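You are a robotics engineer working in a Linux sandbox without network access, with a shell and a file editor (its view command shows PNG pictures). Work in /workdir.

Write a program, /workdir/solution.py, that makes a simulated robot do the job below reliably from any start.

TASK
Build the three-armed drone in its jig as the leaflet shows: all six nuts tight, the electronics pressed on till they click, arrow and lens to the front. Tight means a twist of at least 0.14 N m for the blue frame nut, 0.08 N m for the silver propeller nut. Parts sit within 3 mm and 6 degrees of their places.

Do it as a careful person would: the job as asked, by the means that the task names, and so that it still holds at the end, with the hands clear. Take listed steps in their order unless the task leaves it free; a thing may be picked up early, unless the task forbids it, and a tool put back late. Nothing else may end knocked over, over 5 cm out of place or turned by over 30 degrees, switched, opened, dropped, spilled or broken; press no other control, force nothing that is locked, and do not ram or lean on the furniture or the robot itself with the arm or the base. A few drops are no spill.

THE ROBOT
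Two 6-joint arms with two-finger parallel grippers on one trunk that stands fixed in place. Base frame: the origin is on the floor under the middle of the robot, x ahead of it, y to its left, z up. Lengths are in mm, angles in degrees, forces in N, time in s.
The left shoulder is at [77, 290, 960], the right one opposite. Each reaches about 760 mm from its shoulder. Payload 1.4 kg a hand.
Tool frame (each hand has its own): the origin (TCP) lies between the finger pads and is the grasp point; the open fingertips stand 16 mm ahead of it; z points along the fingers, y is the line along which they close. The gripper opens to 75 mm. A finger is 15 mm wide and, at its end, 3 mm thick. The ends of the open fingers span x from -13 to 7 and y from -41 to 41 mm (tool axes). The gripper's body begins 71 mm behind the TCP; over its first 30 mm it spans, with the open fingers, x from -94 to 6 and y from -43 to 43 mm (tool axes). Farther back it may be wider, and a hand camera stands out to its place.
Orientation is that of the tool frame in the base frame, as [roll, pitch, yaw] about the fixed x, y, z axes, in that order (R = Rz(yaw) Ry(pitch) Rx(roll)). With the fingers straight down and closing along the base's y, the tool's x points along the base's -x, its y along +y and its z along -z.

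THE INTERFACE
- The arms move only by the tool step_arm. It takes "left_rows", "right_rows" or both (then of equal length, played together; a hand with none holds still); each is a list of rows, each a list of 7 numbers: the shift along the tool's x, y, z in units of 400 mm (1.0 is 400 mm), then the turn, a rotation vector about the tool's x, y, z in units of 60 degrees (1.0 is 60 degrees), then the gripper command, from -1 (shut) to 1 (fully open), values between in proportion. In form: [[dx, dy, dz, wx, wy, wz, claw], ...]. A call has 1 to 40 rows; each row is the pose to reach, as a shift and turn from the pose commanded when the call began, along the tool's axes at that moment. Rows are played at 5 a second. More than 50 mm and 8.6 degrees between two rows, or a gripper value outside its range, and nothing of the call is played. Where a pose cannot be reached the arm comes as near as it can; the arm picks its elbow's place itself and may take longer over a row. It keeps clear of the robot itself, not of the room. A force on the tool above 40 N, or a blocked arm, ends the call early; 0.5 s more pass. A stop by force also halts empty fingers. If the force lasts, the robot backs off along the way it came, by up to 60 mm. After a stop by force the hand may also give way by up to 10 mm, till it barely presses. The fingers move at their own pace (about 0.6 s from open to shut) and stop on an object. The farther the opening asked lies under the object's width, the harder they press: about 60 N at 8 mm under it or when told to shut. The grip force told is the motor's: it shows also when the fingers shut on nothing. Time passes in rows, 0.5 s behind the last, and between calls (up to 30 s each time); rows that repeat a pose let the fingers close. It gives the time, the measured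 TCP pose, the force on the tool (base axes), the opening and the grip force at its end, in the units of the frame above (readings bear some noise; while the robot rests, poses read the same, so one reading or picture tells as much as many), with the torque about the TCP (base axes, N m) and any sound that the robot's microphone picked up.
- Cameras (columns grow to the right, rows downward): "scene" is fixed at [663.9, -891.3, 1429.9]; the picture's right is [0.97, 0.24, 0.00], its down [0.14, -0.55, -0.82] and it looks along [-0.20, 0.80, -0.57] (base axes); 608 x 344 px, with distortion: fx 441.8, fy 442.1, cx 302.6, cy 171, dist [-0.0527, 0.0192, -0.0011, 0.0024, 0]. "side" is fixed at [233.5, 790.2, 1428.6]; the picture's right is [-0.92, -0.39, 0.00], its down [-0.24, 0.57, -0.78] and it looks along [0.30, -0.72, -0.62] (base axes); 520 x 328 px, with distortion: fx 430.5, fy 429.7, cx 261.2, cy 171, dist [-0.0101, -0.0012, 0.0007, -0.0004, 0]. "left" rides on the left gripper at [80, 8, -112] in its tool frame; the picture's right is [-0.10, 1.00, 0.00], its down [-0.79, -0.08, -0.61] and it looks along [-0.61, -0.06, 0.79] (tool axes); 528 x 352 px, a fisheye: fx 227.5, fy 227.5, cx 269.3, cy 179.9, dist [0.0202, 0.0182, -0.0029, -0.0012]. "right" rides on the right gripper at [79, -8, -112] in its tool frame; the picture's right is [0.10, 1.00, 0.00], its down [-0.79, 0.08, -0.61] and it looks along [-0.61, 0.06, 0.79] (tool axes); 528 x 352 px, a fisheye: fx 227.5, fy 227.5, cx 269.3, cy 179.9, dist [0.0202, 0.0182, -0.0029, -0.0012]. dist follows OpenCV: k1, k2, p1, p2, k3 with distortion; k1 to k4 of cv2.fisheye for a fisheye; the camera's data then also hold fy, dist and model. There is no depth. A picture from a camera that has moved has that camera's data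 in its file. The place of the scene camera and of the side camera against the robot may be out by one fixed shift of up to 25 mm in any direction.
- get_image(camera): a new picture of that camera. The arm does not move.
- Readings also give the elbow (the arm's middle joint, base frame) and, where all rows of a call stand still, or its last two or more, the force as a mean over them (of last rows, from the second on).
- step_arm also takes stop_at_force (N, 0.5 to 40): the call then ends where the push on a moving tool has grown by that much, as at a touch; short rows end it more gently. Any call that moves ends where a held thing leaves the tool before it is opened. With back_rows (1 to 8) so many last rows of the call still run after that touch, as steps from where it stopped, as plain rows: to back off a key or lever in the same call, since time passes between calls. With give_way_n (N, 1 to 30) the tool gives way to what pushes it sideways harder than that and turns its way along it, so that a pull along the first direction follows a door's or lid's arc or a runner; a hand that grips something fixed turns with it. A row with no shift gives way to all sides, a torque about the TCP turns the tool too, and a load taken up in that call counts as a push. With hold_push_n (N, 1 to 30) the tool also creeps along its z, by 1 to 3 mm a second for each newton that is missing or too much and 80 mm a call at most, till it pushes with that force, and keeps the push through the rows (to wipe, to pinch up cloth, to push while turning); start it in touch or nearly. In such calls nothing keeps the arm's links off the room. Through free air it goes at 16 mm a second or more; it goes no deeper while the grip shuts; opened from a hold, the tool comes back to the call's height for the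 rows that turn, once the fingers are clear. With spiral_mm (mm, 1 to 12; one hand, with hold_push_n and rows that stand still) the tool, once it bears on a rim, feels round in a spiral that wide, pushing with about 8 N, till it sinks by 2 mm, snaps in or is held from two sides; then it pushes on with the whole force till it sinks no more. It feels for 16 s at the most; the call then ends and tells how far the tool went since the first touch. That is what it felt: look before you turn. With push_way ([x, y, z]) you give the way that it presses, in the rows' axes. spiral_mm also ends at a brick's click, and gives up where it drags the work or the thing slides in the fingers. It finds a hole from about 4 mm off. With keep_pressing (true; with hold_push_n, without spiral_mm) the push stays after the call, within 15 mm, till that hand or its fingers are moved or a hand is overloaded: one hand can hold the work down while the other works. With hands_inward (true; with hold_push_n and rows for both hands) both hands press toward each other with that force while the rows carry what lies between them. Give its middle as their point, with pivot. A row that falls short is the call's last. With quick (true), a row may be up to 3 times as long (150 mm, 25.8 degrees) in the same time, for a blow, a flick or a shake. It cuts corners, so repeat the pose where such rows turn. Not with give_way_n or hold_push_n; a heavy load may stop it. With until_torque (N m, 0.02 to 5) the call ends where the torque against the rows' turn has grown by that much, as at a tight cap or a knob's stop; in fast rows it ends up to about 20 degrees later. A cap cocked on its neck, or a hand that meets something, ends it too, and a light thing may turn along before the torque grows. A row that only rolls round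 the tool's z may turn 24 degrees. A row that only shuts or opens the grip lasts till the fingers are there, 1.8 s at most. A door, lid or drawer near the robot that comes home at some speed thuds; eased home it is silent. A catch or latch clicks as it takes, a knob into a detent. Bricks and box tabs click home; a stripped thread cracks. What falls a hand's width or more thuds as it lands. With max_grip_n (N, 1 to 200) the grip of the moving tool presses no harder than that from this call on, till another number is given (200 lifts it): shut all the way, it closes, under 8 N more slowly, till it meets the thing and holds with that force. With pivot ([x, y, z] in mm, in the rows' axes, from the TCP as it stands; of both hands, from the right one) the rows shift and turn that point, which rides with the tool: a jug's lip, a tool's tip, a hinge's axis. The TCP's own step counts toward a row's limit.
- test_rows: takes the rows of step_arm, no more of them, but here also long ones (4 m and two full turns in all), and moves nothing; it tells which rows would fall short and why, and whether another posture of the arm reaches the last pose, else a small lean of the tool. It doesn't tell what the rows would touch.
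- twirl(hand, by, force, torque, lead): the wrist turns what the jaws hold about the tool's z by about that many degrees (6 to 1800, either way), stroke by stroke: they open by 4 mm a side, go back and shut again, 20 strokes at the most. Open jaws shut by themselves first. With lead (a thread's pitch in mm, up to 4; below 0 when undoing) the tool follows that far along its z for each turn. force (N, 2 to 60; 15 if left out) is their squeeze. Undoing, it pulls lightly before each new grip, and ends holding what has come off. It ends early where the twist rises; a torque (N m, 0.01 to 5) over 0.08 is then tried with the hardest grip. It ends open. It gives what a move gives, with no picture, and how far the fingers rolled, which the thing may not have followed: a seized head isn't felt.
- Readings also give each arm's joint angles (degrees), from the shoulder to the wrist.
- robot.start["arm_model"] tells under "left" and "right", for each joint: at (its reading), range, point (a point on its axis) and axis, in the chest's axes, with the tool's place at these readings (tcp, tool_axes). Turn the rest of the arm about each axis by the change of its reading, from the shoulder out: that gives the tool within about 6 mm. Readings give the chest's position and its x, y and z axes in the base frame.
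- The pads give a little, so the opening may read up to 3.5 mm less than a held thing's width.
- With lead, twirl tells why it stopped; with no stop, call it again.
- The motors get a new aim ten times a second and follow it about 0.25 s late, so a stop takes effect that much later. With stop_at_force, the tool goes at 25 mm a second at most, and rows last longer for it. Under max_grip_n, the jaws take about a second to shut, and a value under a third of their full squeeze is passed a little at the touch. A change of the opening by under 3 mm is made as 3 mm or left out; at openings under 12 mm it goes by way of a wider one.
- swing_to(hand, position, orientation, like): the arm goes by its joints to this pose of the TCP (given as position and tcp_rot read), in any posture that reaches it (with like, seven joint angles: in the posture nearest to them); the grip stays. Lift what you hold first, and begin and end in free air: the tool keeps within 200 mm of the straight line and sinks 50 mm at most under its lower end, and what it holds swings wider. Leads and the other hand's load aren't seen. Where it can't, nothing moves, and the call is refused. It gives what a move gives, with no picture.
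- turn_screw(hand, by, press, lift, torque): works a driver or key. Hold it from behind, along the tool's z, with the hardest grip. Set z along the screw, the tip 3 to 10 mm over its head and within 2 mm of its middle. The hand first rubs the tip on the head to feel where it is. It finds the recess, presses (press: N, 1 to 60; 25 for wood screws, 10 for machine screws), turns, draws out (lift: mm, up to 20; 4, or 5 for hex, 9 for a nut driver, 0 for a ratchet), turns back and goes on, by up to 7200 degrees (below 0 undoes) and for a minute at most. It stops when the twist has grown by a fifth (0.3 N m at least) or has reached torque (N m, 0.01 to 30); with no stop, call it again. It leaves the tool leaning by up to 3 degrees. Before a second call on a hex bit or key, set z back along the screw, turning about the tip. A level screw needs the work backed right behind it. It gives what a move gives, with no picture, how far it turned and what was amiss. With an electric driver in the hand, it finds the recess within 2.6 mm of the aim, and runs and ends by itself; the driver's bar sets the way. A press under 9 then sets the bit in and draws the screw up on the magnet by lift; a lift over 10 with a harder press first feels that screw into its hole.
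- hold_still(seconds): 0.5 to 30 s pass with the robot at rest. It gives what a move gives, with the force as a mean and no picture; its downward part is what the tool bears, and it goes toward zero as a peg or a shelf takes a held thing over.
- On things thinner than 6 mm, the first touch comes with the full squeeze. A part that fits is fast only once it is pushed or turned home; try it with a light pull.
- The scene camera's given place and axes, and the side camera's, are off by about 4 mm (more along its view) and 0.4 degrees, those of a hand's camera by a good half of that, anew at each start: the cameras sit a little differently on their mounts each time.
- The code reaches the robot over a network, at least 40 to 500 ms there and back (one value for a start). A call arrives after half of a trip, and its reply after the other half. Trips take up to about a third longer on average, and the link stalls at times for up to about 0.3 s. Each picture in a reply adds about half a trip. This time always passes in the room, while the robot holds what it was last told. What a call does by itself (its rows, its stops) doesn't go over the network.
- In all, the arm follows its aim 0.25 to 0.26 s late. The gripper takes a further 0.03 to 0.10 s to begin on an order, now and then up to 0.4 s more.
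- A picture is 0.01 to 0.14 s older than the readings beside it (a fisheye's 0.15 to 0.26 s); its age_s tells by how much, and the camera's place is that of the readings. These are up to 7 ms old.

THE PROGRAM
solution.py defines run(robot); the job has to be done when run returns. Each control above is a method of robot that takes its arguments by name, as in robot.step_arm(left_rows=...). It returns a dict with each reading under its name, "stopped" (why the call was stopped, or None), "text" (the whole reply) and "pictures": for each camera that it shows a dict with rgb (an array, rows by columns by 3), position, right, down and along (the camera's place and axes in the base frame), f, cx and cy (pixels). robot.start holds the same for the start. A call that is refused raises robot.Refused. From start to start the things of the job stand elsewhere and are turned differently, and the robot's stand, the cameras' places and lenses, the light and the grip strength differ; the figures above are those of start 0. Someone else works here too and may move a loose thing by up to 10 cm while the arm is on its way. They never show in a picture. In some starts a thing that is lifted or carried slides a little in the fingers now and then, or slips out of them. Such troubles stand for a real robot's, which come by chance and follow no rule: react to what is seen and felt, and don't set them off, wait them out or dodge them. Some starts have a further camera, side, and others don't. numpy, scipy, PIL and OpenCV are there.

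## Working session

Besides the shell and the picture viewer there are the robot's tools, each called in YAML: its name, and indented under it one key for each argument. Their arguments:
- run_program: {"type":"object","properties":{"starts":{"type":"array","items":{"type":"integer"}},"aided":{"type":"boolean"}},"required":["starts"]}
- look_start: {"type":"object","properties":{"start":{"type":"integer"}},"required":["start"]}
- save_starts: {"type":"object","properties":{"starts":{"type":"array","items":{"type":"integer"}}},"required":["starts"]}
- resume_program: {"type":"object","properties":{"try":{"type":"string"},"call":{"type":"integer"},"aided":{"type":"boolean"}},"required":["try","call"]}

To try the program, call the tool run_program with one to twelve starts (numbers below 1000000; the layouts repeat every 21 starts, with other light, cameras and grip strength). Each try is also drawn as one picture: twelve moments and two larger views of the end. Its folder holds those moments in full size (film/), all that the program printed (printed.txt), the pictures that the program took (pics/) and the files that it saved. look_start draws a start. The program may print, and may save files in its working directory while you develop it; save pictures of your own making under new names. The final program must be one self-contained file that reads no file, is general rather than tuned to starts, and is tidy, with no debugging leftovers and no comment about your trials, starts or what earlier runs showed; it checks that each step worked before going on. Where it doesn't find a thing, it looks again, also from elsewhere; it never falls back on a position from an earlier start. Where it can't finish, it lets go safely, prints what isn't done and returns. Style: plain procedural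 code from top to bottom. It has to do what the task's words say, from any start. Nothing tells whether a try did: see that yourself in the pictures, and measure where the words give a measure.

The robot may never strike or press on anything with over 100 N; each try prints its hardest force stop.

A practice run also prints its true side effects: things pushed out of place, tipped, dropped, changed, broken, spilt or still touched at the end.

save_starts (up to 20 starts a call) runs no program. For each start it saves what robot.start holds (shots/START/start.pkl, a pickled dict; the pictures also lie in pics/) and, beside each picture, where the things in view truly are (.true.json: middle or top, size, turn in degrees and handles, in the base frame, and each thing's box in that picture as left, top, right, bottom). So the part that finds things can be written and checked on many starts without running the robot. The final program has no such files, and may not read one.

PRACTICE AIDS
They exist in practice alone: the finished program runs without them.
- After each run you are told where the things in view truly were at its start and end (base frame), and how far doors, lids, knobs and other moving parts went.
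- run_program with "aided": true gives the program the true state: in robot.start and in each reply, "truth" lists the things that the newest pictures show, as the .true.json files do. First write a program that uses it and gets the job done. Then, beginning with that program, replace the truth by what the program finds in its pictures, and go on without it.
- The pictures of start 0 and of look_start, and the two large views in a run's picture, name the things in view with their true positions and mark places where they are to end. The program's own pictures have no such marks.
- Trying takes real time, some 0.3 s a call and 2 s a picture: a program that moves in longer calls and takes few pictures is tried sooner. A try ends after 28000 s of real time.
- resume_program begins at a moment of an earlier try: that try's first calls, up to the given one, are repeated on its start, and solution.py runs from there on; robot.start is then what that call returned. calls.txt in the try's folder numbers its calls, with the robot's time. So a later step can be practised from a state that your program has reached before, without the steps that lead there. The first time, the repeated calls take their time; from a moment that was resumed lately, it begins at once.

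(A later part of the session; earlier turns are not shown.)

```bash
cd /workdir; cat src/a_base.py src/f_motion.py
```

```text
import functools
import itertools

import cv2
import numpy as np
from scipy.linalg import block_diag
from scipy.spatial import KDTree
from scipy.spatial.transform import Rotation

# ---------------------------------------------------------------- poses (4 x 4 matrices; mm and degrees)

UP = np.array([0.0, 0.0, 1.0])


def pose(place=(0, 0, 0), turn=(0, 0, 0)):
    """A pose from a place and a rotation vector."""
    out = np.eye(4)
    out[:3, :3] = cv2.Rodrigues(np.radians(np.array(turn, float)))[0]
    out[:3, 3] = place
    return out


def inverse(a):
    out = np.eye(4)
    out[:3, :3] = a[:3, :3].T
    out[:3, 3] = -a[:3, :3].T @ a[:3, 3]
    return out


def carry(a, points):
    return np.asarray(points, float) @ a[:3, :3].T + a[:3, 3]


def turn_of(a):
    return Rotation.from_matrix(a[:3, :3]).as_rotvec(degrees=True)


def heading(a):
    return np.degrees(np.arctan2(a[1, 0] - a[0, 1], a[0, 0] + a[1, 1]))


def lean(a):
    return np.degrees(np.arccos(np.clip(a[2, 2], -1, 1)))


def about(point, shift=(0, 0, 0), turn=(0, 0, 0)):
    """The motion that turns about a point and then shifts."""
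    return pose(np.add(point, shift), turn) @ pose(-np.asarray(point, float))


def unit(v):
    return v / (np.linalg.norm(v, axis=-1, keepdims=True) + 1e-12)


def wrap(angle, period=360.0):
    return (angle + period / 2) % period - period / 2


# ---------------------------------------------------------------- moving and looking with a hand
# The readings differ from the true pose by six joint offsets, sag at three joints and a shift of the whole arm.
# One Kalman filter learns these for both arms, and the jig's x, y and heading, from pictures of the jig.

ERRORS = np.array([0, -0.35, 0.5, 0, 0, 0, 0.5, -0.4, 0.9, 0, 0, 1.5])
ERRORS_SPREAD = np.array([0.7, 0.5, 0.5, 2.2, 1.8, 2, 0.2, 0.2, 0.25, 15, 8, 4])
ERRORS_DRIFT = np.array([0.04, 0.04, 0.04, 0.08, 0.08, 0.08, 0.02, 0.02, 0.02, 0.15, 0.15, 0.15])
OWN = {"left": slice(3, 15), "right": slice(15, 27)}
PLAY = np.array([0.15, 0.12, 0.15, 0.25, 0.25, 0.3])
STIFFNESS = np.array([1400, 1400, 1400, 175, 175, 175])  # N mm per degree


class Setback(Exception):
    """A step did not work; the text tells why."""


def gap(a, b):
    """Shift and turn from pose b to pose a."""
    return np.r_[a[:3, 3] - b[:3, 3], turn_of(a @ inverse(b))]


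def raised(at, height):
    return pose([0, 0, height]) @ at


def take_readings(job, reply):
    heard = " ".join(line for line in reply.get("text", "").splitlines() if line.startswith("heard"))
    job["clicks"] += heard.count("snap") + heard.count("click") - heard.count("pop")
    for hand in HANDS:
        if hand + "_position" in reply:
            read = pose(reply[hand + "_position"])
            read[:3, :3] = Rotation.from_euler("xyz", reply[hand + "_tcp_rot"], degrees=True).as_matrix()
            job[hand].update(read=read, width=reply[hand + "_gripper_width"], force=np.array(reply[hand + "_ft_force"]),
                             torque=np.array(reply[hand + "_wrist_torque"]))


def joint_errors(q, errors):
    wrist = 0.5 * np.sin(np.radians(q[1] + q[2] + q[3]))
    elbow = 0.63 * np.sin(np.radians(q[1] + q[2] - BEND)) + wrist
    return errors[:6] + np.r_[0, errors[6:9] * [0.66 * np.sin(np.radians(q[1])) + elbow, elbow, 2 * wrist], 0, 0]


def true_pose(job, hand, read=None, model=None):
    read, errors = job[hand]["read"] if read is None else read, (job["model"] if model is None else model)[OWN[hand]]
    q = joints_for(hand, read)[0]
    return pose(errors[9:]) @ tool_for(hand, q + joint_errors(q, errors)) @ inverse(tool_for(hand, q)) @ read


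def wish(job, hand):
    """The true pose that the present command stands for."""
    return true_pose(job, hand, job[hand]["aim"])


def command_for(job, hand, at):
    """The command for a true pose; never quite at full stretch, where the arm strays from its readings."""
    errors = job["model"][OWN[hand]]
    at = pose(-errors[9:]) @ at
    q = read = joints_for(hand, pose(max(2.5 - joints_for(hand, at)[1], 0) * toward_shoulder(hand, at)) @ at)[0]
    for _ in range(2):
        read = q - joint_errors(read, errors)
    return tool_for(hand, read)


def line(a, b, step=40.0, turn=7.0):
    """Poses in a straight line from a (left out) to b."""
    way = gap(b, a)
    n = int(max(np.linalg.norm(way[:3]) / step, np.linalg.norm(way[3:]) / turn)) + 1
    return [about(a[:3, 3], way[:3] * k / n, way[3:] * k / n) @ a for k in range(1, n + 1)]


def move(job, hand, way, **options):
    """Plays a way of true tool poses as rows; a number in it sets the opening. Tells whether all rows were played."""
    arm = job[hand]
    aims, longest = [(arm["aim"], arm["opening"])], 3 if options.get("quick") else 1
    for step in way:
        aim, opening = aims[-1]
        aims += [(at, opening) for at in line(aim, command_for(job, hand, step), 48 * longest, 8.3 * longest)
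                 ] if np.ndim(step) else [(aim, step)]
    for first in range(1, len(aims), 40):
        steps = [(inverse(arm["aim"]) @ aim, opening) for aim, opening in aims[first:first + 40]]
        rows = [np.r_[at[:3, 3] / 400, turn_of(at) / 60, np.clip(opening / 37.5 - 1, -1, 1)].tolist() for at, opening in steps]
        reply = job["robot"].step_arm(**{hand + "_rows": rows}, **options)
        take_readings(job, reply)
        arm["aim"], arm["opening"] = aims[first + len(steps) - 1]
        short = bool(reply["stopped"]) or any("out of reach" in name for name in reply)
        if short:
            stay(job, hand, reply[hand + "_joint angles"])
        if arm["held"] and arm["opening"] == 0 and ("left the tool" in reply["text"] or arm["width"] < 0.5 * arm["held"]["width"] - 1):
            part, arm["held"] = arm["held"], None
            forget(job, part, true_pose(job, hand)[:3, 3])
            raise Setback(f"the {part['kind']} slipped out of the fingers")
        if short:
            return False
    return True


def stay(job, hand, joints):
    """Makes a hand's present pose the commanded one, which is not known after a stop."""
    at = job[hand]["aim"] = job[hand]["read"]
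    try:
        take_readings(job, job["robot"].swing_to(hand=hand, position=at[:3, 3].tolist(), like=list(joints),
                                                 orientation=Rotation.from_matrix(at[:3, :3]).as_euler("xyz", degrees=True).tolist()))
    except job["robot"].Refused:
        pass


def forget(job, part, place):
    """Strikes a part from the list of known ones, and notes where to look for it first."""
    job["parts"] = [p for p in job["parts"] if p is not part]
    job["lost"].append(place)


def pushed(hand, at, point, force):
    """The pose to wish for so that a hand that is stopped at a pose pushes with a force (a vector) at a point."""
    q, tip = joints_for(hand, at)[0], pose(carry(inverse(at), point))
    return tool_for(hand, q + force @ np.degrees(rates_of(lambda q: tool_for(hand, q) @ tip, q)[:3]) / STIFFNESS)


def slide_to(job, hand, at, step=40.0, rest=0, **options):
    return move(job, hand, line(wish(job, hand), at, step) + [at] * rest, **options)


def find_mount(job, hand, picture):
    """The camera's pose on its hand, corrected by where the picture shows the fingers."""
    view, fingers = balance(make_view(picture)), finger_shape(job[hand]["width"])
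    view["at"] = inverse(job[hand]["read"]) @ view["at"]
    at, share = fit([view], fingers, slide(view, fingers, np.eye(4), 8), [2, 2, 3, 0.25, 0.25, 0.25], reaches=(4, 3, 2, 1.5),
                       pivot=view["at"][:3, 3], prior=np.eye(4), axes=view["at"][:3, :3])
    return inverse(at) @ view["at"] if share > 0.4 else view["at"]


def place_view(job, view, tool):
    arm = job[view["hand"]]
    view.update(tool=tool, at=tool @ arm["mount"], near=[(finger_shape(view["width"]), tool)])


def snap(job, hand, picture=None):
    """A picture of a hand's camera, placed by the readings."""
    if picture is None:
        reply = job["robot"].get_image(camera=hand)
        take_readings(job, reply)
        picture = reply["pictures"][hand]
    view = make_view(picture)
    view.update(hand=hand, read=job[hand]["read"], width=job[hand]["width"], seen=None)
    place_view(job, view, true_pose(job, hand))
    return balance(view, job["jig"], bodies(job, near=view["tool"][:3, 3]) + carried(job, view))


def bodies(job, *left_out, near=None, radius=260):
    """Shapes and poses of the jig and of the parts that stand somewhere."""
    out = [(SHAPES[p["kind"]], p["at"]) for p in job["parts"] if p["state"] != "held"
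           and not any(p is q for q in left_out) and (near is None or np.linalg.norm(p["at"][:3, 3] - near) < radius)]
    return out if job["jig"] is None else [(SHAPES["jig"], job["jig"])] + out


def carried(job, view):
    part = job[view["hand"]]["held"]
    return [(SHAPES[part["kind"]], view["tool"] @ part["grip"])] if part else []


def rates_of(function, x):
    base = function(x)
    return np.array([gap(function(x + 0.01 * d), base) / 0.01 for d in np.eye(len(x))]).T


def learn(job, mismatch, cov):
    """Updates the model so that a pair of poses that depend on it agrees, unless they are far too far apart."""
    rates = rates_of(lambda model: mismatch(model)[0], job["model"]) - rates_of(lambda model: mismatch(model)[1], job["model"])
    error, weight = gap(*mismatch(job["model"])), np.linalg.inv(rates @ job["doubt"] @ rates.T + cov)
    if error @ weight @ error < 60:
        gain = job["doubt"] @ rates.T @ weight
        job.update(model=job["model"] - gain @ error, doubt=job["doubt"] - gain @ rates @ job["doubt"])
        LEARNT.update({hand: job["model"][OWN[hand]] for hand in HANDS})
    else: say("OUTLIER", error)  #DBG


def jig_pose(model):
    return pose([model[0], model[1], MAT_TOP + 1], [0, 0, model[2]])


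def goal_of(seat):
    return seat["base"]["at"] @ pose(seat["place"], [0, 0, seat["yaw"]])


def offset(kind, at, goal):
    """Shift and turn from a part's pose to a goal; round parts and propellers may have any heading."""
    miss = gap(goal, at)
    if SYMMETRY.get(kind, 1) > 2 or kind == "propeller":
        miss[3:] = np.degrees(np.cross(at[:3, 2], goal[:3, 2]))
    return miss


def play_of(job, part):
    """The freedom of a part of the drone: its play on its seat, and not far from where it was seen last."""
    pivot, axes = part["at"][:3, 3], job["jig"][:3, :3]
    way, stay = freedom(pivot, part["play"], axes), freedom(pivot, [0.7, 0.7, 1, 1.5, 1.5, 1], axes)
    pull = way["stiff"] @ offset(part["kind"], part["at"], goal_of(part["seat"]))
    return dict(way, stiff=way["stiff"] + stay["stiff"], usual=np.linalg.solve(way["stiff"] + stay["stiff"], pull))


def sight(job, views, wide=False):
    """Fits views and the drone's parts to the jig and to each other, and learns the arms' errors from that.

    Gives the share of the jig's and the drone's edges that the first view shows where they should be.
    """
    drone, chains = [p for p in job["parts"] if p["state"] == "fitted"], {}
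    for part in sorted(drone, key=lambda p: p["at"][2, 3]):
        chains[id(part)] = chains.get(id(part["seat"]["base"]), []) + [play_of(job, part)]
    things = [(SHAPES["jig"], job["jig"], [])] + [(SHAPES[p["kind"]], p["at"], chains[id(p)]) for p in drone]
    whole = merged([thing[:2] for thing in things])
    hidden = [(SHAPES[p["kind"]], p["at"]) for p in job["parts"] if p["state"] == "loose"] + carried(job, views[0])
    hidden, ways = hidden + views[0]["near"] * (len(views) > 1), []
    for view in views:
        way = freedom(view["tool"][:3, 3], [12, 12, 12, 5, 5, 5] if wide else [1.5, 1.5, 1.5, 0.7, 0.7, 0.7])
        turn = inverse(slide(view, whole, np.eye(4), *((36, hidden, (-5, -2.5, 0, 2.5, 5)) if wide else (8, hidden))))
        ways.append(dict(way, x=np.r_[carry(turn, way["pivot"]) - way["pivot"], turn_of(turn)]))
    shares, counts = adjust([(view, [way]) for view, way in zip(views, ways)], things, hidden,
                            (8, 6, 4, 3, 2, 1.5) if wide else (5, 3, 2, 1.5), 0.2)
    share = np.sum(shares * counts, 1) / np.maximum(counts.sum(1), 100)
    say("    sight", share, counts.sum(1).round(), *[w["x"] for w in ways])  #DBG
    if share[0] > 0.45:
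        for part in drone:
            part["at"] = motion(chains[id(part)]) @ part["at"]
        for view, way, good in zip(views, ways, share > 0.45):
            if good:
                place_view(job, view, motion([way]) @ view["tool"])
                anchor(job, view, way["cov"])
    return share[0]


def anchor(job, view, cov):
    """Learns from the pose that a view was found to have against the jig."""
    hand, seen = view["hand"], inverse(job["jig"]) @ view["tool"]
    play = rates_of(lambda q: tool_for(hand, q), joints_for(hand, view["read"])[0]) * PLAY
    job["doubt"][OWN[hand], OWN[hand]] += np.diag(ERRORS_DRIFT ** 2)
    learn(job, lambda model: (jig_pose(model) @ seen, true_pose(job, hand, view["read"], model)),
          cov + play @ play.T + np.diag([0.2, 0.2, 0.2, 0.02, 0.02, 0.02]))
    view["seen"] = seen


def observe(job, hand):
    view = snap(job, hand)
    sight(job, [view])
    return view
```

```bash
cd /workdir; cat src/h_planning.py
```

```text
# ---------------------------------------------------------------- room for the hand, ways and grasps

# Where a part may be pinched: point, width, headings of the hand in the part's axes, and a handicap.
# Rough pinches let the part turn in the fingers, and serve only to bring it nearer.
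ANY, SQUARE, ALONG, ACROSS, ROUGH = range(0, 360, 15), (0, 90, 180, 270), (0, 180), (90, 270), 10
PINCHES = {
    "arm": [((18, 0, 6), 14, ALONG, 0), ((42, 0, 7), 14, ALONG, 1), ((-10, 0, 6), 14, ALONG, 4), ((60, 0, 6), 14, ALONG, 3),
            ((82, 0, 19), 23.5, ANY, ROUGH)],
    "plate": [((-42, 0, 4), 60, ALONG, 0), ((-30, 0, 4), 60, ALONG, 0), ((38, 0, 3), 60, ALONG, 3), ((-70, 0, 3), 60, ALONG, 5),
              ((62, 0, 3), 60, ALONG, 5), ((38, -19, 22), 4, ANY, ROUGH)],
    "frame nut": [((0, 0, 7), 17, ANY, 0)],
    "battery": [((0, 0, 12), 28, ACROSS, 0), ((0, 0, 12), 54, ALONG, 1), ((0, 14, 12), 28, ACROSS, 3), ((0, -14, 12), 28, ACROSS, 3),
                ((0, 0, 12), 44, (60, 75, 105, 120, 240, 255, 285, 300), ROUGH), ((0, 0, 12), 60, (15, 30, 150, 165, 195, 210, 330, 345), ROUGH),
                *[((0, y, 12), 36, [a + b for a in ACROSS for b in (-30, -15, 0, 15, 30)], ROUGH + 1) for y in (-19, 19)]],
    "controller": [((0, 0, 10), 34, SQUARE, 0), ((0, 0, 10), 46, ANY, ROUGH),
                   *[((x, y, 10), 40, (a - 15, a, a + 15), ROUGH + 1) for x, y, a in ((-10, 0, 0), (0, -10, 90), (10, 0, 180), (0, 10, 270))]],
    "camera": [((0, 0, 13), 19, ALONG, 0), ((0, 0, 13), 26, ANY, ROUGH), ((-4.5, 0, 13), 27, ANY, ROUGH + 2)],
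    "receiver": [((0, 0, 10), 18, ALONG, 0), ((0, 0, 10), 14, ACROSS, 0), ((0, 0, 10), 23, ANY, ROUGH)],
    "antenna": [((0, 0, 43), 14.6, ANY, 0), ((0, 0, 24), 3.6, ANY, 2)],
    "GPS": [((0, 0, 13), 25.4, ANY, 0)],
    "propeller": [((0, 0, 5.5), 15, ALONG, 0), ((0, 0, 5.5), 38, [a + b for a in ALONG for b in (-45, -30, -15, 15, 30, 45)], ROUGH),
                  *[((x, 0, 4), 42 - 0.6 * abs(x), [a + b for a in ALONG for b in (-15, 0, 15)], ROUGH + abs(x) / 10) for x in (-30, 30, -43, 43)]],
    "propeller nut": [((0, 0, 7), 16.4, ANY, 0)],
}
# Balls that hold a hand (middle in the tool's axes, radius), and five along its arm.
BALLS = np.array([[0, 0, 0, 40], [-25, 0, -40, 55], [-44, 0, -85, 72], [-44, 0, -135, 60], [-44, 0, -175, 55], [25, 0, -120, 35],
                  [75, 0, -115, 35], *[[0, 0, 0, 55]] * 5])


def skin(form, spacing=3.0):
    """Points on the edges and the upper faces of a shape."""
    if "skin" not in form:
        count = np.ceil(np.linalg.norm(form["b"] - form["a"], axis=1) / spacing).astype(int)
        points = [np.linspace(a, b, n + 1) for a, b, n in zip(form["a"], form["b"], count)]
        low, high = form["a"].min(0), form["a"].max(0)
        floor = np.mgrid[low[0]:high[0]:spacing, low[1]:high[1]:spacing, 0:1].reshape(3, -1).T
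        rays = unit(floor - 1e5 * UP)
        far = cast([(form, np.eye(4))], 1e5 * UP, rays)[0]
        points = np.concatenate(points + [1e5 * UP + rays[far < np.inf] * far[far < np.inf, None]])
        form["skin"] = points[np.unique(np.round(points / 1.5), axis=0, return_index=True)[1]]
    return form["skin"]


def obstacles(job, *left_out):
    return np.concatenate([job["clutter"]] + [carry(at, skin(form)) for form, at in bodies(job, *left_out)])


@functools.lru_cache(maxsize=None)
def hand_solids(width, opening):
    """The half of the hand at positive y, with the room that a finger sweeps between a width and an opening."""
    a, b = width / 2, opening / 2
    waist = rect(-25, 7, a, b + 7.5)
    return [solid(waist, -11, 16, BLACK, rect(-4.5, 7, a, b + 3)), solid(rect(-78, 7, a + 2, b + 36), -71, -11, BLACK, waist),
            solid(rect(-108, 10, -1, max(50, b + 42)), -100, -64, BLACK), solid(rect(-140, -10, -1, 40), -250, -100, BLACK),
            solid(rect(-15, 88, -1, 18), -130, -118, BLACK),
            solid(rect(-11, 11, -1, 26), -22, 2, BLACK, at=pose([80, 0, -112], [0, -37.6, 0]))]


def hand_hull(opening):
    hull = np.concatenate([np.linspace(s["v"][a], s["v"][b], 7) for s in hand_solids(0, opening) for a, b in s["edges"][:, :2]])
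    return np.r_[hull, hull * [1, -1, 1]]


def room(tools, points, width, opening):
    """For each tool pose, how far the hand stays from the points and its body from the mat, and how high its tips are."""
    solids = hand_solids(width, opening)
    corners = np.concatenate([s["v"] for s in solids])
    corners = np.r_[corners, corners * [1, -1, 1]]
    heights = tools[:, 2, :3] @ corners.T + tools[:, 2, 3:] - MAT_TOP
    out = np.minimum(heights[:, corners[:, 2] < -50].min(1) / 2 - 1, 15)
    for k, tool in enumerate(tools):
        x, y, z = local = tool[:3, :3].T @ points.T - (tool[:3, 3] @ tool[:3, :3])[:, None]
        local[1] = np.abs(y)
        local = local[:, (z < 23) & (y < opening / 2 + 22 - 0.5 * z) & (np.abs(x) < 30 - 1.2 * z)]
        for s in solids:
            out[k] = (s["normals"] @ local - s["offsets"][:, None]).max(0).min(initial=out[k])
    return out, heights.min(1)


def pinch_at(point, yaw, pitch, depth=4):
    """The tool pose whose fingertips reach past a point by a depth."""
    return tool_at(point, yaw, pitch) @ pose([-1.2 - 3 * np.sin(np.radians(pitch)), 0, depth - 16])


def tipped_pinches(kind):
    """The pinches of the upright part that close level after it has tipped, and rough ones about its middle."""
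    form, found = SHAPES[kind], []
    for point, width, yaws, handicap in PINCHES[upright(kind)]:
        lines = [(form["rest"] @ tool_at(point, yaw))[:3, 1] for yaw in yaws]
        found.append((carry(form["rest"], point), width, [round(np.degrees(np.arctan2(-x, y))) for x, y, z in lines if abs(z) < 0.12], handicap))
    for yaw in ANY:
        along, across, height = carry(pose(turn=-yaw * UP), skin(form)).T
        near = np.abs(along) < 10
        middle = carry(pose(turn=yaw * UP), [0, (across[near].min() + across[near].max()) / 2, 0.55 * height[near].max()])
        found += [(middle, np.ptp(across[near]), [yaw], ROUGH + 1)] * bool(np.ptp(across[near]) < 45)
    return found


def grasps(kind):
    """All ways to hold a part: the tool's pose in the part's axes, the width, a merit, and a number shared by alike ones."""
    form = SHAPES[kind]
    if "grasps" not in form:
        found, groups, period = [], {}, 360 // SYMMETRY.get(kind, 1)
        for k, (point, width, yaws, handicap) in enumerate(PINCHES[kind] if kind in KIT else tipped_pinches(kind)):
            for yaw in yaws:
                pinch = (*carry(pose(turn=-yaw * UP), point).round(1), yaw % period, handicap)
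                for pitch in (*range(-50, 30, 10), *range(28, 47, 3), *range(48, 57, 2)):
                    for depth in (2.5, 4, 5.5, 7.5):
                        found.append(dict(tool=pinch_at(point, yaw, pitch, depth), width=width, rough=handicap >= ROUGH, name=(k, yaw, pitch, depth),
                                          merit=depth - 1.5 - handicap - 0.12 * abs(pitch - 5), blade=np.sign(point[0]) * (kind == "propeller"),
                                          way=(pinch, pitch), group=groups.setdefault((pinch, pitch, depth), len(groups))))
        form.update(grasps=found, fits={}, **{key: np.array([g[key] for g in found]) for key in ("tool", "merit", "rough", "group")})
    return form["grasps"]


def spare_rating(spare, least):
    return np.where(spare > least, 4 * np.log(np.clip(spare, 1, 30) / 30), -np.inf)


def reach_rating(hand, tools, hover, least):
    """From 0 down, how near to the arm's limits tool poses are; -inf where they are beyond them or lie too flat."""
    usable = (np.abs(tools[..., 2, 1]) < 0.3) & (tools[..., 2, 2] < -0.5)
    return spare_rating(usable * np.minimum(ease(hand, tools), ease(hand, raised(tools, hover))), least)


def room_rating(kind, grasp, at, points, extra):
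    """From 0 down, how much room a grasp of a part at a pose has, with the fingers extra mm wider; -inf with none."""
    form, width, tool = SHAPES[kind], grasp["width"], at @ grasp["tool"]
    if grasp["group"] not in form["fits"]:
        form["fits"][grasp["group"]] = room(raised(grasp["tool"], 1000)[None], skin(form) + 1000 * UP, width + 3, width + 3)[0][0] > 0.4
    if not form["fits"][grasp["group"]]:
        return -np.inf
    free, low = room(np.array([tool, raised(tool, 12)]), points, width, min(width + extra, 75))
    if free.min() < 0.3 or low[0] < min(carry(at, form["a"])[:, 2].min() - MAT_TOP, 0) - 0.5:
        return -np.inf
    over = points[points[:, 2] > tool[2, 3]]
    free = min(*free, *room(np.array([raised(tool, height) for height in (24, 36, 48)]), over, width, min(width + extra, 75))[0] - 1.5, 6)
    return 6 * np.log((free + 0.6) / 6.6) if free >= 0.3 else -np.inf


def best_carry(hand, kind, start, goal, points, exact=True, floor=-60.0):
    """The best alike grasps to take a part at one pose and to put it at another: (rating, taking, putting) or None."""
    every, form, best = grasps(kind), SHAPES[kind], None
    reach = [reach_rating(hand, start @ form["tool"], 0, 3), reach_rating(hand, goal @ form["tool"], 25, 8 if exact else 3)]
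    hopes = np.full((3, form["group"].max() + 1), -np.inf)
    for row, values in zip(hopes, (*reach, np.where(form["rough"] & exact, -np.inf, form["merit"]))):
        np.maximum.at(row, form["group"], values)
    for group in np.argsort(-hopes.sum(0)):
        if hopes[:, group].sum() <= floor:
            break
        rating, chosen = hopes[:, group].sum(), []
        for side, (at, extra) in enumerate(((start, 12), (goal, 7))):
            top, members = (floor - rating + hopes[side, group], None), np.flatnonzero(form["group"] == group)
            for k in members[np.argsort(-reach[side][members], kind="stable")]:
                if reach[side][k] > top[0]:
                    value = reach[side][k] + room_rating(kind, every[k], at, points, extra)
                    top = (value, every[k]) if value > top[0] else top
            if top[1] is None:
                break
            rating += top[0] - hopes[side, group]
            chosen.append(top[1])
        if len(chosen) == 2:
            floor, best = rating, (rating, *chosen)
    return best


def best_way(kind, start, goals, points, exact=True, floor=-60.0):
    """The best carry by either hand to one of some goals: (rating, taking, putting, hand, goal) or None."""
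    best = None
    for hand in HANDS:
        for goal in goals:
            found = best_carry(hand, kind, start, goal, points, exact, floor)
            floor, best = (found[0], (*found, hand, goal)) if found else (floor, best)
    return best


def promise(kind, at, points, exact, stages):
    """For poses on the mat (places x headings), how well a hand could carry a part between them and a given pose."""
    every, form, best = grasps(kind), SHAPES[kind], np.full(stages.shape[:2], -np.inf)
    for hand in HANDS:
        hopes = reach_rating(hand, at @ form["tool"], 25 * exact, 8 if exact else 3) + np.where(form["rough"] & exact, -np.inf, form["merit"])
        tried = set()
        for k in np.argsort(-hopes)[:np.isfinite(hopes).sum()]:
            if len(tried) < 6 and every[k]["way"] not in tried:
                rating = hopes[k] + room_rating(kind, every[k], at, points, 7 if exact else 12)
                if rating > -np.inf:
                    tried.add(every[k]["way"])
                    best = np.maximum(best, rating + reach_rating(hand, stages @ every[k]["tool"], 0, 10))
    turns = SYMMETRY.get(kind, 1)
    return np.tile(best.reshape(len(best), turns, -1).max(1), turns)


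def goals_of(seat):
    """The poses in which a part may be brought to rest on a seat."""
    return [raised(goal_of(dict(seat, yaw=yaw)), seat["rest"]) for yaw in (range(0, 180, 15) if seat["kind"] == "propeller" else [seat["yaw"]])]


def by_then(job, seat=None):
    """The job as it will stand when a seat's turn has come, or at the end."""
    before = list(itertools.takewhile(lambda s: s is not seat, job["seats"][len(job["built"]) - 1:]))
    gone = {s["kind"] for s in before} - {seat and seat["kind"]}
    return dict(job, parts=[p for p in job["parts"] if p["state"] != "loose" or upright(p["kind"]) not in gone], clutter=np.concatenate(
        [job["clutter"]] + [carry(goal, skin(SHAPES[s["kind"]])) for s in before for goal in goals_of(s)[::2]]))


def access(job, part, *left_out):
    """How well a part can be picked up as it lies; -inf if not at all."""
    return (best_way(part["kind"], part["at"], [part["at"]], obstacles(job, part, *left_out), False) or [-np.inf])[0]


def stages_for(job, part, rest=np.eye(4)):
    """Poses of a part on the mat (places x headings), and for each 0 if it is free now and later, else -inf."""
    body, heights = carry(rest, skin(SHAPES[part["kind"]])[::2]) * [1, 1, 0], np.maximum(height_map(job, part), height_map(by_then(job), part))
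    places = carry(job["jig"], level_grid(MAT_HALF - 15)[::10, ::10].reshape(-1, 3) + [*MAT_MIDDLE, -1])
    turns = np.array([pose(turn=[0, 0, heading(job["jig"]) + yaw]) @ pose(-body.mean(0)) for yaw in range(0, 360, 15)])
    free = np.zeros((len(places), len(turns)))
    for k, turn in enumerate(turns):
        spots = places[:, None] + carry(turn, body)
        on_mat = (np.abs(carry(inverse(job["jig"]), spots)[..., :2] - MAT_MIDDLE) < MAT_HALF - 2 + 10 * (part["kind"] == "plate")).all((1, 2))
        free[:, k] = np.where(on_mat & (heights[map_cells(spots)].max(1) <= MAT_TOP), 0, -np.inf)
    return np.array([pose(place) for place in places])[:, None] @ turns @ rest, free


def best_stage(job, part, seat):
    """The carry to a free place on the mat from where a part best goes on to a seat, and the rating of going on."""
    kind, now, then = part["kind"], obstacles(job, part), obstacles(by_then(job, seat), part)
    goals, (stages, free) = goals_of(seat)[::2] * (kind in KIT), stages_for(job, part)
    places, far = stages[..., :3, 3].mean(1), np.maximum(reach_to(stages[..., 3]) - 450, 0) / 25
    handy = -45 - np.linalg.norm(stages[..., :2, 3] - [380, 0], axis=-1) / 20
    onward = np.max([handy] + [promise(kind, goal, then, True, stages) for goal in goals], 0)
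    hopes = free + promise(kind, part["at"], now, False, stages) + onward - far
    hopes -= np.linalg.norm(stages[..., :3, 3] - goal_of(seat)[:3, 3], axis=-1) / 150
    best = (-np.inf, None, None)
    for _ in range(10):
        cell = np.unravel_index(hopes.argmax(), hopes.shape)
        first = best_way(kind, part["at"], [stages[cell]], now, False) if hopes[cell] > -np.inf else None
        if first:
            second = (best_way(kind, stages[cell], goals, then) or [handy[cell]])[0]
            worth = first[0] / 2 + second - far[cell]
            best = (worth, first, second) if worth > best[0] else best
        hopes[np.linalg.norm(places - places[cell[0]], axis=1) < 45] -= 3
    return best[1:]


def best_righting(job, part):
    """The best carry that sets a tipped part up on a roomy place near the robot, or None."""
    stages, free = stages_for(job, part, SHAPES[part["kind"]]["righted"])
    places, points, best = stages[..., :3, 3].mean(1), obstacles(job, part), None
    hopes = np.minimum(KDTree(points[:, :2]).query(places[:, :2])[0], 70) - np.abs(reach_to(places) - 360) / 4 + free.max(1)
    for _ in range(4):
        k = hopes.argmax()
        best = best_way(part["kind"], part["at"], stages[k, free[k] == 0][::2], points, False, best[0] if best else -45) or best
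        hopes[np.linalg.norm(places - places[k], axis=1) < 70] = -np.inf
    return best


def ground_under(job, place):
    return MAT_TOP if (np.abs(carry(inverse(job["jig"]), place)[:2] - MAT_MIDDLE) < MAT_HALF).all() else MAT_TOP - 2


def combings(hand, part):
    """Ways for a fingertip that turn a propeller end-on to a hand or draw another part nearer, with the part's pose after them."""
    middle, inward = part["at"][:3, 3], toward_shoulder(hand, part["at"])
    if part["kind"] != "propeller":
        behind = np.max((middle - carry(part["at"], skin(SHAPES[part["kind"]]))) @ inward) + 10
        return [(middle + np.arange(-behind, 40, 4)[:, None] * inward, pose(35 * inward) @ part["at"], 0)]
    skew = wrap(heading(part["at"]) - bearing(hand, middle), 180)
    return [(np.array([middle + carry(pose(turn=angle * UP), side * far * inward) for angle in np.linspace(
        skew + np.sign(skew) * (lead + 6), np.sign(skew) * lead, 12)]), about(middle, turn=-skew * UP) @ part["at"], far / 10 - side)
        for side in (1, -1) for far, lead in ((32, 24), (44, 14)) if abs(skew) > 15]


def best_comb(job, part, least):
    """The hand and the tool poses that comb a part best with shut fingers, which reach farthest with the camera aside."""
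    points, heights, best = obstacles(job, part), height_map(job, part), (-np.inf, None, None)
    for hand in HANDS:
        for spots, after, handicap in combings(hand, part):
            then = access(job, dict(part, at=after), part)
            if then < least:
                continue
            handicap += min(-then, 60) / 2 + 10 * (heights[map_cells(carry(after, skin(SHAPES[part["kind"]])))].max() > MAT_TOP + 1)
            for roll, pitch in itertools.product((90, -90), range(21, 60, 3)):
                tip = tool_at(2.5 * UP, bearing(hand, spots[0]), pitch) @ pose(turn=roll * UP) @ pose([-1, 0, -15])
                tools = np.array([pose([*spot[:2], ground_under(job, spot)]) @ tip for spot in spots])
                rating = spare_rating(ease(hand, tools).min(), 3) - handicap - pitch / 10
                if rating > best[0] and room(tools[::3], points, 0, 0)[0].min() > 1:
                    best = (rating, hand, tools)
    return best[1:]


def height_map(job, *left_out):
    """The greatest height within about 14 mm of each place of a 4 mm grid."""
    heights, points = np.full((300, 400), MAT_TOP, np.float32), obstacles(job, *left_out)
    np.maximum.at(heights, map_cells(points), points[:, 2])
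    return cv2.dilate(heights, cv2.getStructuringElement(cv2.MORPH_ELLIPSE, (9, 9)))


def map_cells(points):
    return tuple(np.clip((points[..., k] + shift) / 4, 0, last).astype(int) for k, shift, last in ((0, 100, 299), (1, 800, 399)))


def above(hand, at, height):
    """A pose raised, and drawn in or tilted where it would else come nearer to the arm's limits."""
    inward, across = toward_shoulder(hand, at), np.cross(UP, toward_shoulder(hand, at))
    changes = np.mgrid[0:150:2, -30:31:2].reshape(2, -1).T
    ways = np.tile(np.eye(4), (len(changes), 1, 1))
    ways[:, :3, :3] = Rotation.from_rotvec(changes[:, 1:] * across, degrees=True).as_matrix() @ at[:3, :3]
    ways[:, :3, 3] = at[:3, 3] + height * UP + changes[:, :1] * inward
    lack = np.maximum(min(ease(hand, at), 8) - 0.1 - ease(hand, ways), 0)
    return ways[np.argmin(100 * lack + np.abs(changes) @ [1, 3])]


def route(job, hand, goal, opening=0):
    """A way up, over everything that is known, past the other arm and down to a pose: the rise and the rest, or None."""
    start, part, heights = wish(job, hand), job[hand]["held"], height_map(job)
    hull, beside = hand_hull(round(max(job[hand]["width"], opening))), true_pose(job, other(hand))[None]
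    hull = np.r_[hull, carry(part["grip"], skin(SHAPES[part["kind"]])[::3])] if part else hull
    least = min(15, apart(hand, np.array([start, goal]), beside).min() - 3)
    for inward in (0, 80, 160):
        for level in np.arange(min(start[2, 3], goal[2, 3]), 1000, 10):
            ends = [above(hand, at, max(level - at[2, 3], 0)) for at in (start, goal)]
            drawn = [pose(inward * toward_shoulder(hand, at)) @ at for at in ends if inward]
            stops = [ends[0], *[at for at in drawn if ease(hand, at) > 5], ends[1]]
            way = [at for a, b in zip(stops, stops[1:]) for at in arc(hand, a, b)]
            points = np.array([carry(at, hull) for at in [ends[0]] + way])
            if (points[..., 2] - heights[map_cells(points)]).min() > 10:
                break
        rise = line(start, ends[0], 12) + [ends[0]] if np.linalg.norm(gap(start, ends[0])[:3]) > 3 else []
        way += [ends[1]] + line(ends[1], goal, 12) if np.linalg.norm(gap(goal, ends[1])[:3]) > 3 else []
        if apart(hand, np.array(rise + way), beside).min() > least:
            return rise, way + [goal]
    return None


def arc(hand, start, goal):
    """Poses from one (left out) to another, with each joint turning evenly."""
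    a, b, way = joints_for(hand, start)[0], joints_for(hand, goal)[0], gap(start, goal)
    count = int(max(np.linalg.norm(way[:3]) / 28, np.linalg.norm(way[3:]) / 6, np.abs(b - a).max() / 6)) + 2
    return [tool_for(hand, q) for q in np.linspace(a, b, count)[1:]]


def travel(job, hand, goal, opening=None):
    """Takes a hand through free air to a pose, and sets its opening on the way."""
    way = route(job, hand, goal, opening or 0)
    if way is None:
        raise Setback("the other arm is in the way")
    move(job, hand, way[0] + ([] if opening is None else [opening]) + way[1])
    if np.linalg.norm(gap(job[hand]["read"], job[hand]["aim"])[:3]) > 30:
        raise Setback(f"the {hand} arm is held up")


def home_of(hand):
    side = np.sign(SHOULDER[hand][1])
    return tool_at([290, 420 * side, 960], 25 * side, 15)


def park(job, hand):
    """Takes a hand out of the way, after the other one if that bars the way."""
    if np.linalg.norm(gap(home_of(hand), wish(job, hand))[:3]) > 30:
        if route(job, hand, home_of(hand)) is None:
            travel(job, other(hand), home_of(other(hand)))
        travel(job, hand, home_of(hand))


def limb(hand, tools):
    """Middles of the balls that hold a hand and its arm, for tool poses."""
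    swing, lift, elbow = np.radians(joints_for(hand, tools)[0].T[:3, :, None])
    out = np.cos(swing) * [1, 0, 0] + np.sin(swing) * [0, 1, 0]
    upper, fore = (np.sin(a) * out + np.cos(a) * UP for a in (lift, lift + elbow - np.radians(BEND)))
    arm = [SHOULDER[hand] + 20 * out + a * UPPER * upper + b * FORE * fore for a, b in ((0.6, 0), (1, 0), (1, 0.33), (1, 0.67), (1, 1))]
    return np.concatenate([tools[:, None, :3, 3] + BALLS[:-5, :3] @ tools[:, :3, :3].swapaxes(1, 2), np.stack(arm, 1)], 1)


def apart(hand, tools, beside):
    """How far an arm stays, at each of some tool poses, from the other one at all of its poses beside."""
    far = np.linalg.norm(limb(hand, tools)[:, None, :, None] - limb(other(hand), beside)[None, :, None], axis=-1)
    return (far - BALLS[:, 3] - BALLS[:, 3:]).min((1, 2, 3))


def best_watch(job, hand, part, tool):
    """The pose from which the other hand's camera best tells how far a part lies from the camera of a hand at a pose."""
    form, at, watcher = SHAPES[part["kind"]], tool @ part["grip"], other(hand)
    point, mount, fingers = at[:3, 3] + 5 * UP, job[watcher]["mount"], finger_shape(75)
    view, turns, sights = dict(job[watcher]["lens"], at=mount), [], []
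    for slant, turn, pitch in itertools.product((38, 50, 62), range(-80, 81, 20), range(0, 50, 10)):
        lined, ray = tool_at([0, 0, 0], turn, pitch), tool_at([0, 0, 0], 0, slant)[:3, 2]
        rays = (ray + np.r_[0.2 * np.eye(3), -0.2 * np.eye(3)]) @ lined[:3, :3]
        if in_picture(view, project(view, mount[:3, 3] + 100 * rays), 8).all() and (cast([(fingers, np.eye(4))], mount[:3, 3], rays)[1] < 0).all():
            turns.append(lined @ pose(-mount[:3, 3])), sights.append(ray)
    tools = np.array([pose(point, [0, 0, yaw]) @ pose(-far * ray) @ lined for far in (190, 230, 280, 340)
                      for yaw in range(0, 360, 12) for lined, ray in zip(turns, sights)])
    tools = tools[(ease(watcher, tools) > 12) & (tools[:, 2, 3] > MAT_TOP + 30)]
    beside = np.array([tool, above(hand, tool, 60)])
    swept = np.concatenate([carry(over @ part["grip"], skin(form)[::25]) for over in beside])
    free = np.minimum(apart(watcher, tools, beside), np.min(
        np.linalg.norm(limb(watcher, tools)[:, :3, None] - swept, axis=-1) - BALLS[:3, 3:], (1, 2)))
    tools, rated = tools[np.argsort(-free)[:np.sum(free > 20)]], []
    heights, hull, tried = height_map(job), hand_hull(75), set()
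    others, ray = bodies(job, near=point), unit(point - (tool @ job[hand]["mount"])[:3, 3])
    for watch, spare in zip(tools, -np.sort(-free)):
        eye, points = tuple(carry(watch, mount[:3, 3]).round()), carry(watch, hull)
        if eye not in tried and (points[:, 2] - heights[map_cells(points)]).min() > 15:
            tried.add(eye)
            view.update(at=watch @ mount, near=[(finger_shape(part["width"]), tool @ pose([x, 0, 2])) for x in (-2, 2)])
            edges = outline(view, form, at, others, most=120)
            points = carry(at, edges["local"])
            rates = edge_rates(view, points, edges["normal"]) @ ray * np.exp(-0.5 * (np.linalg.norm(points - point, axis=1) / 60) ** 2)
            worth = np.sum(edges["trust"] * np.tanh(np.linalg.norm(edges["step"], axis=1) / 40) * np.abs(rates) ** 1.3)
            rated.append((worth * min(1, 0.6 + spare / 120), watch))
    rated.sort(key=lambda entry: -entry[0])
    return next((watch for worth, watch in rated[:20] if route(job, watcher, watch, 75)), None)
```

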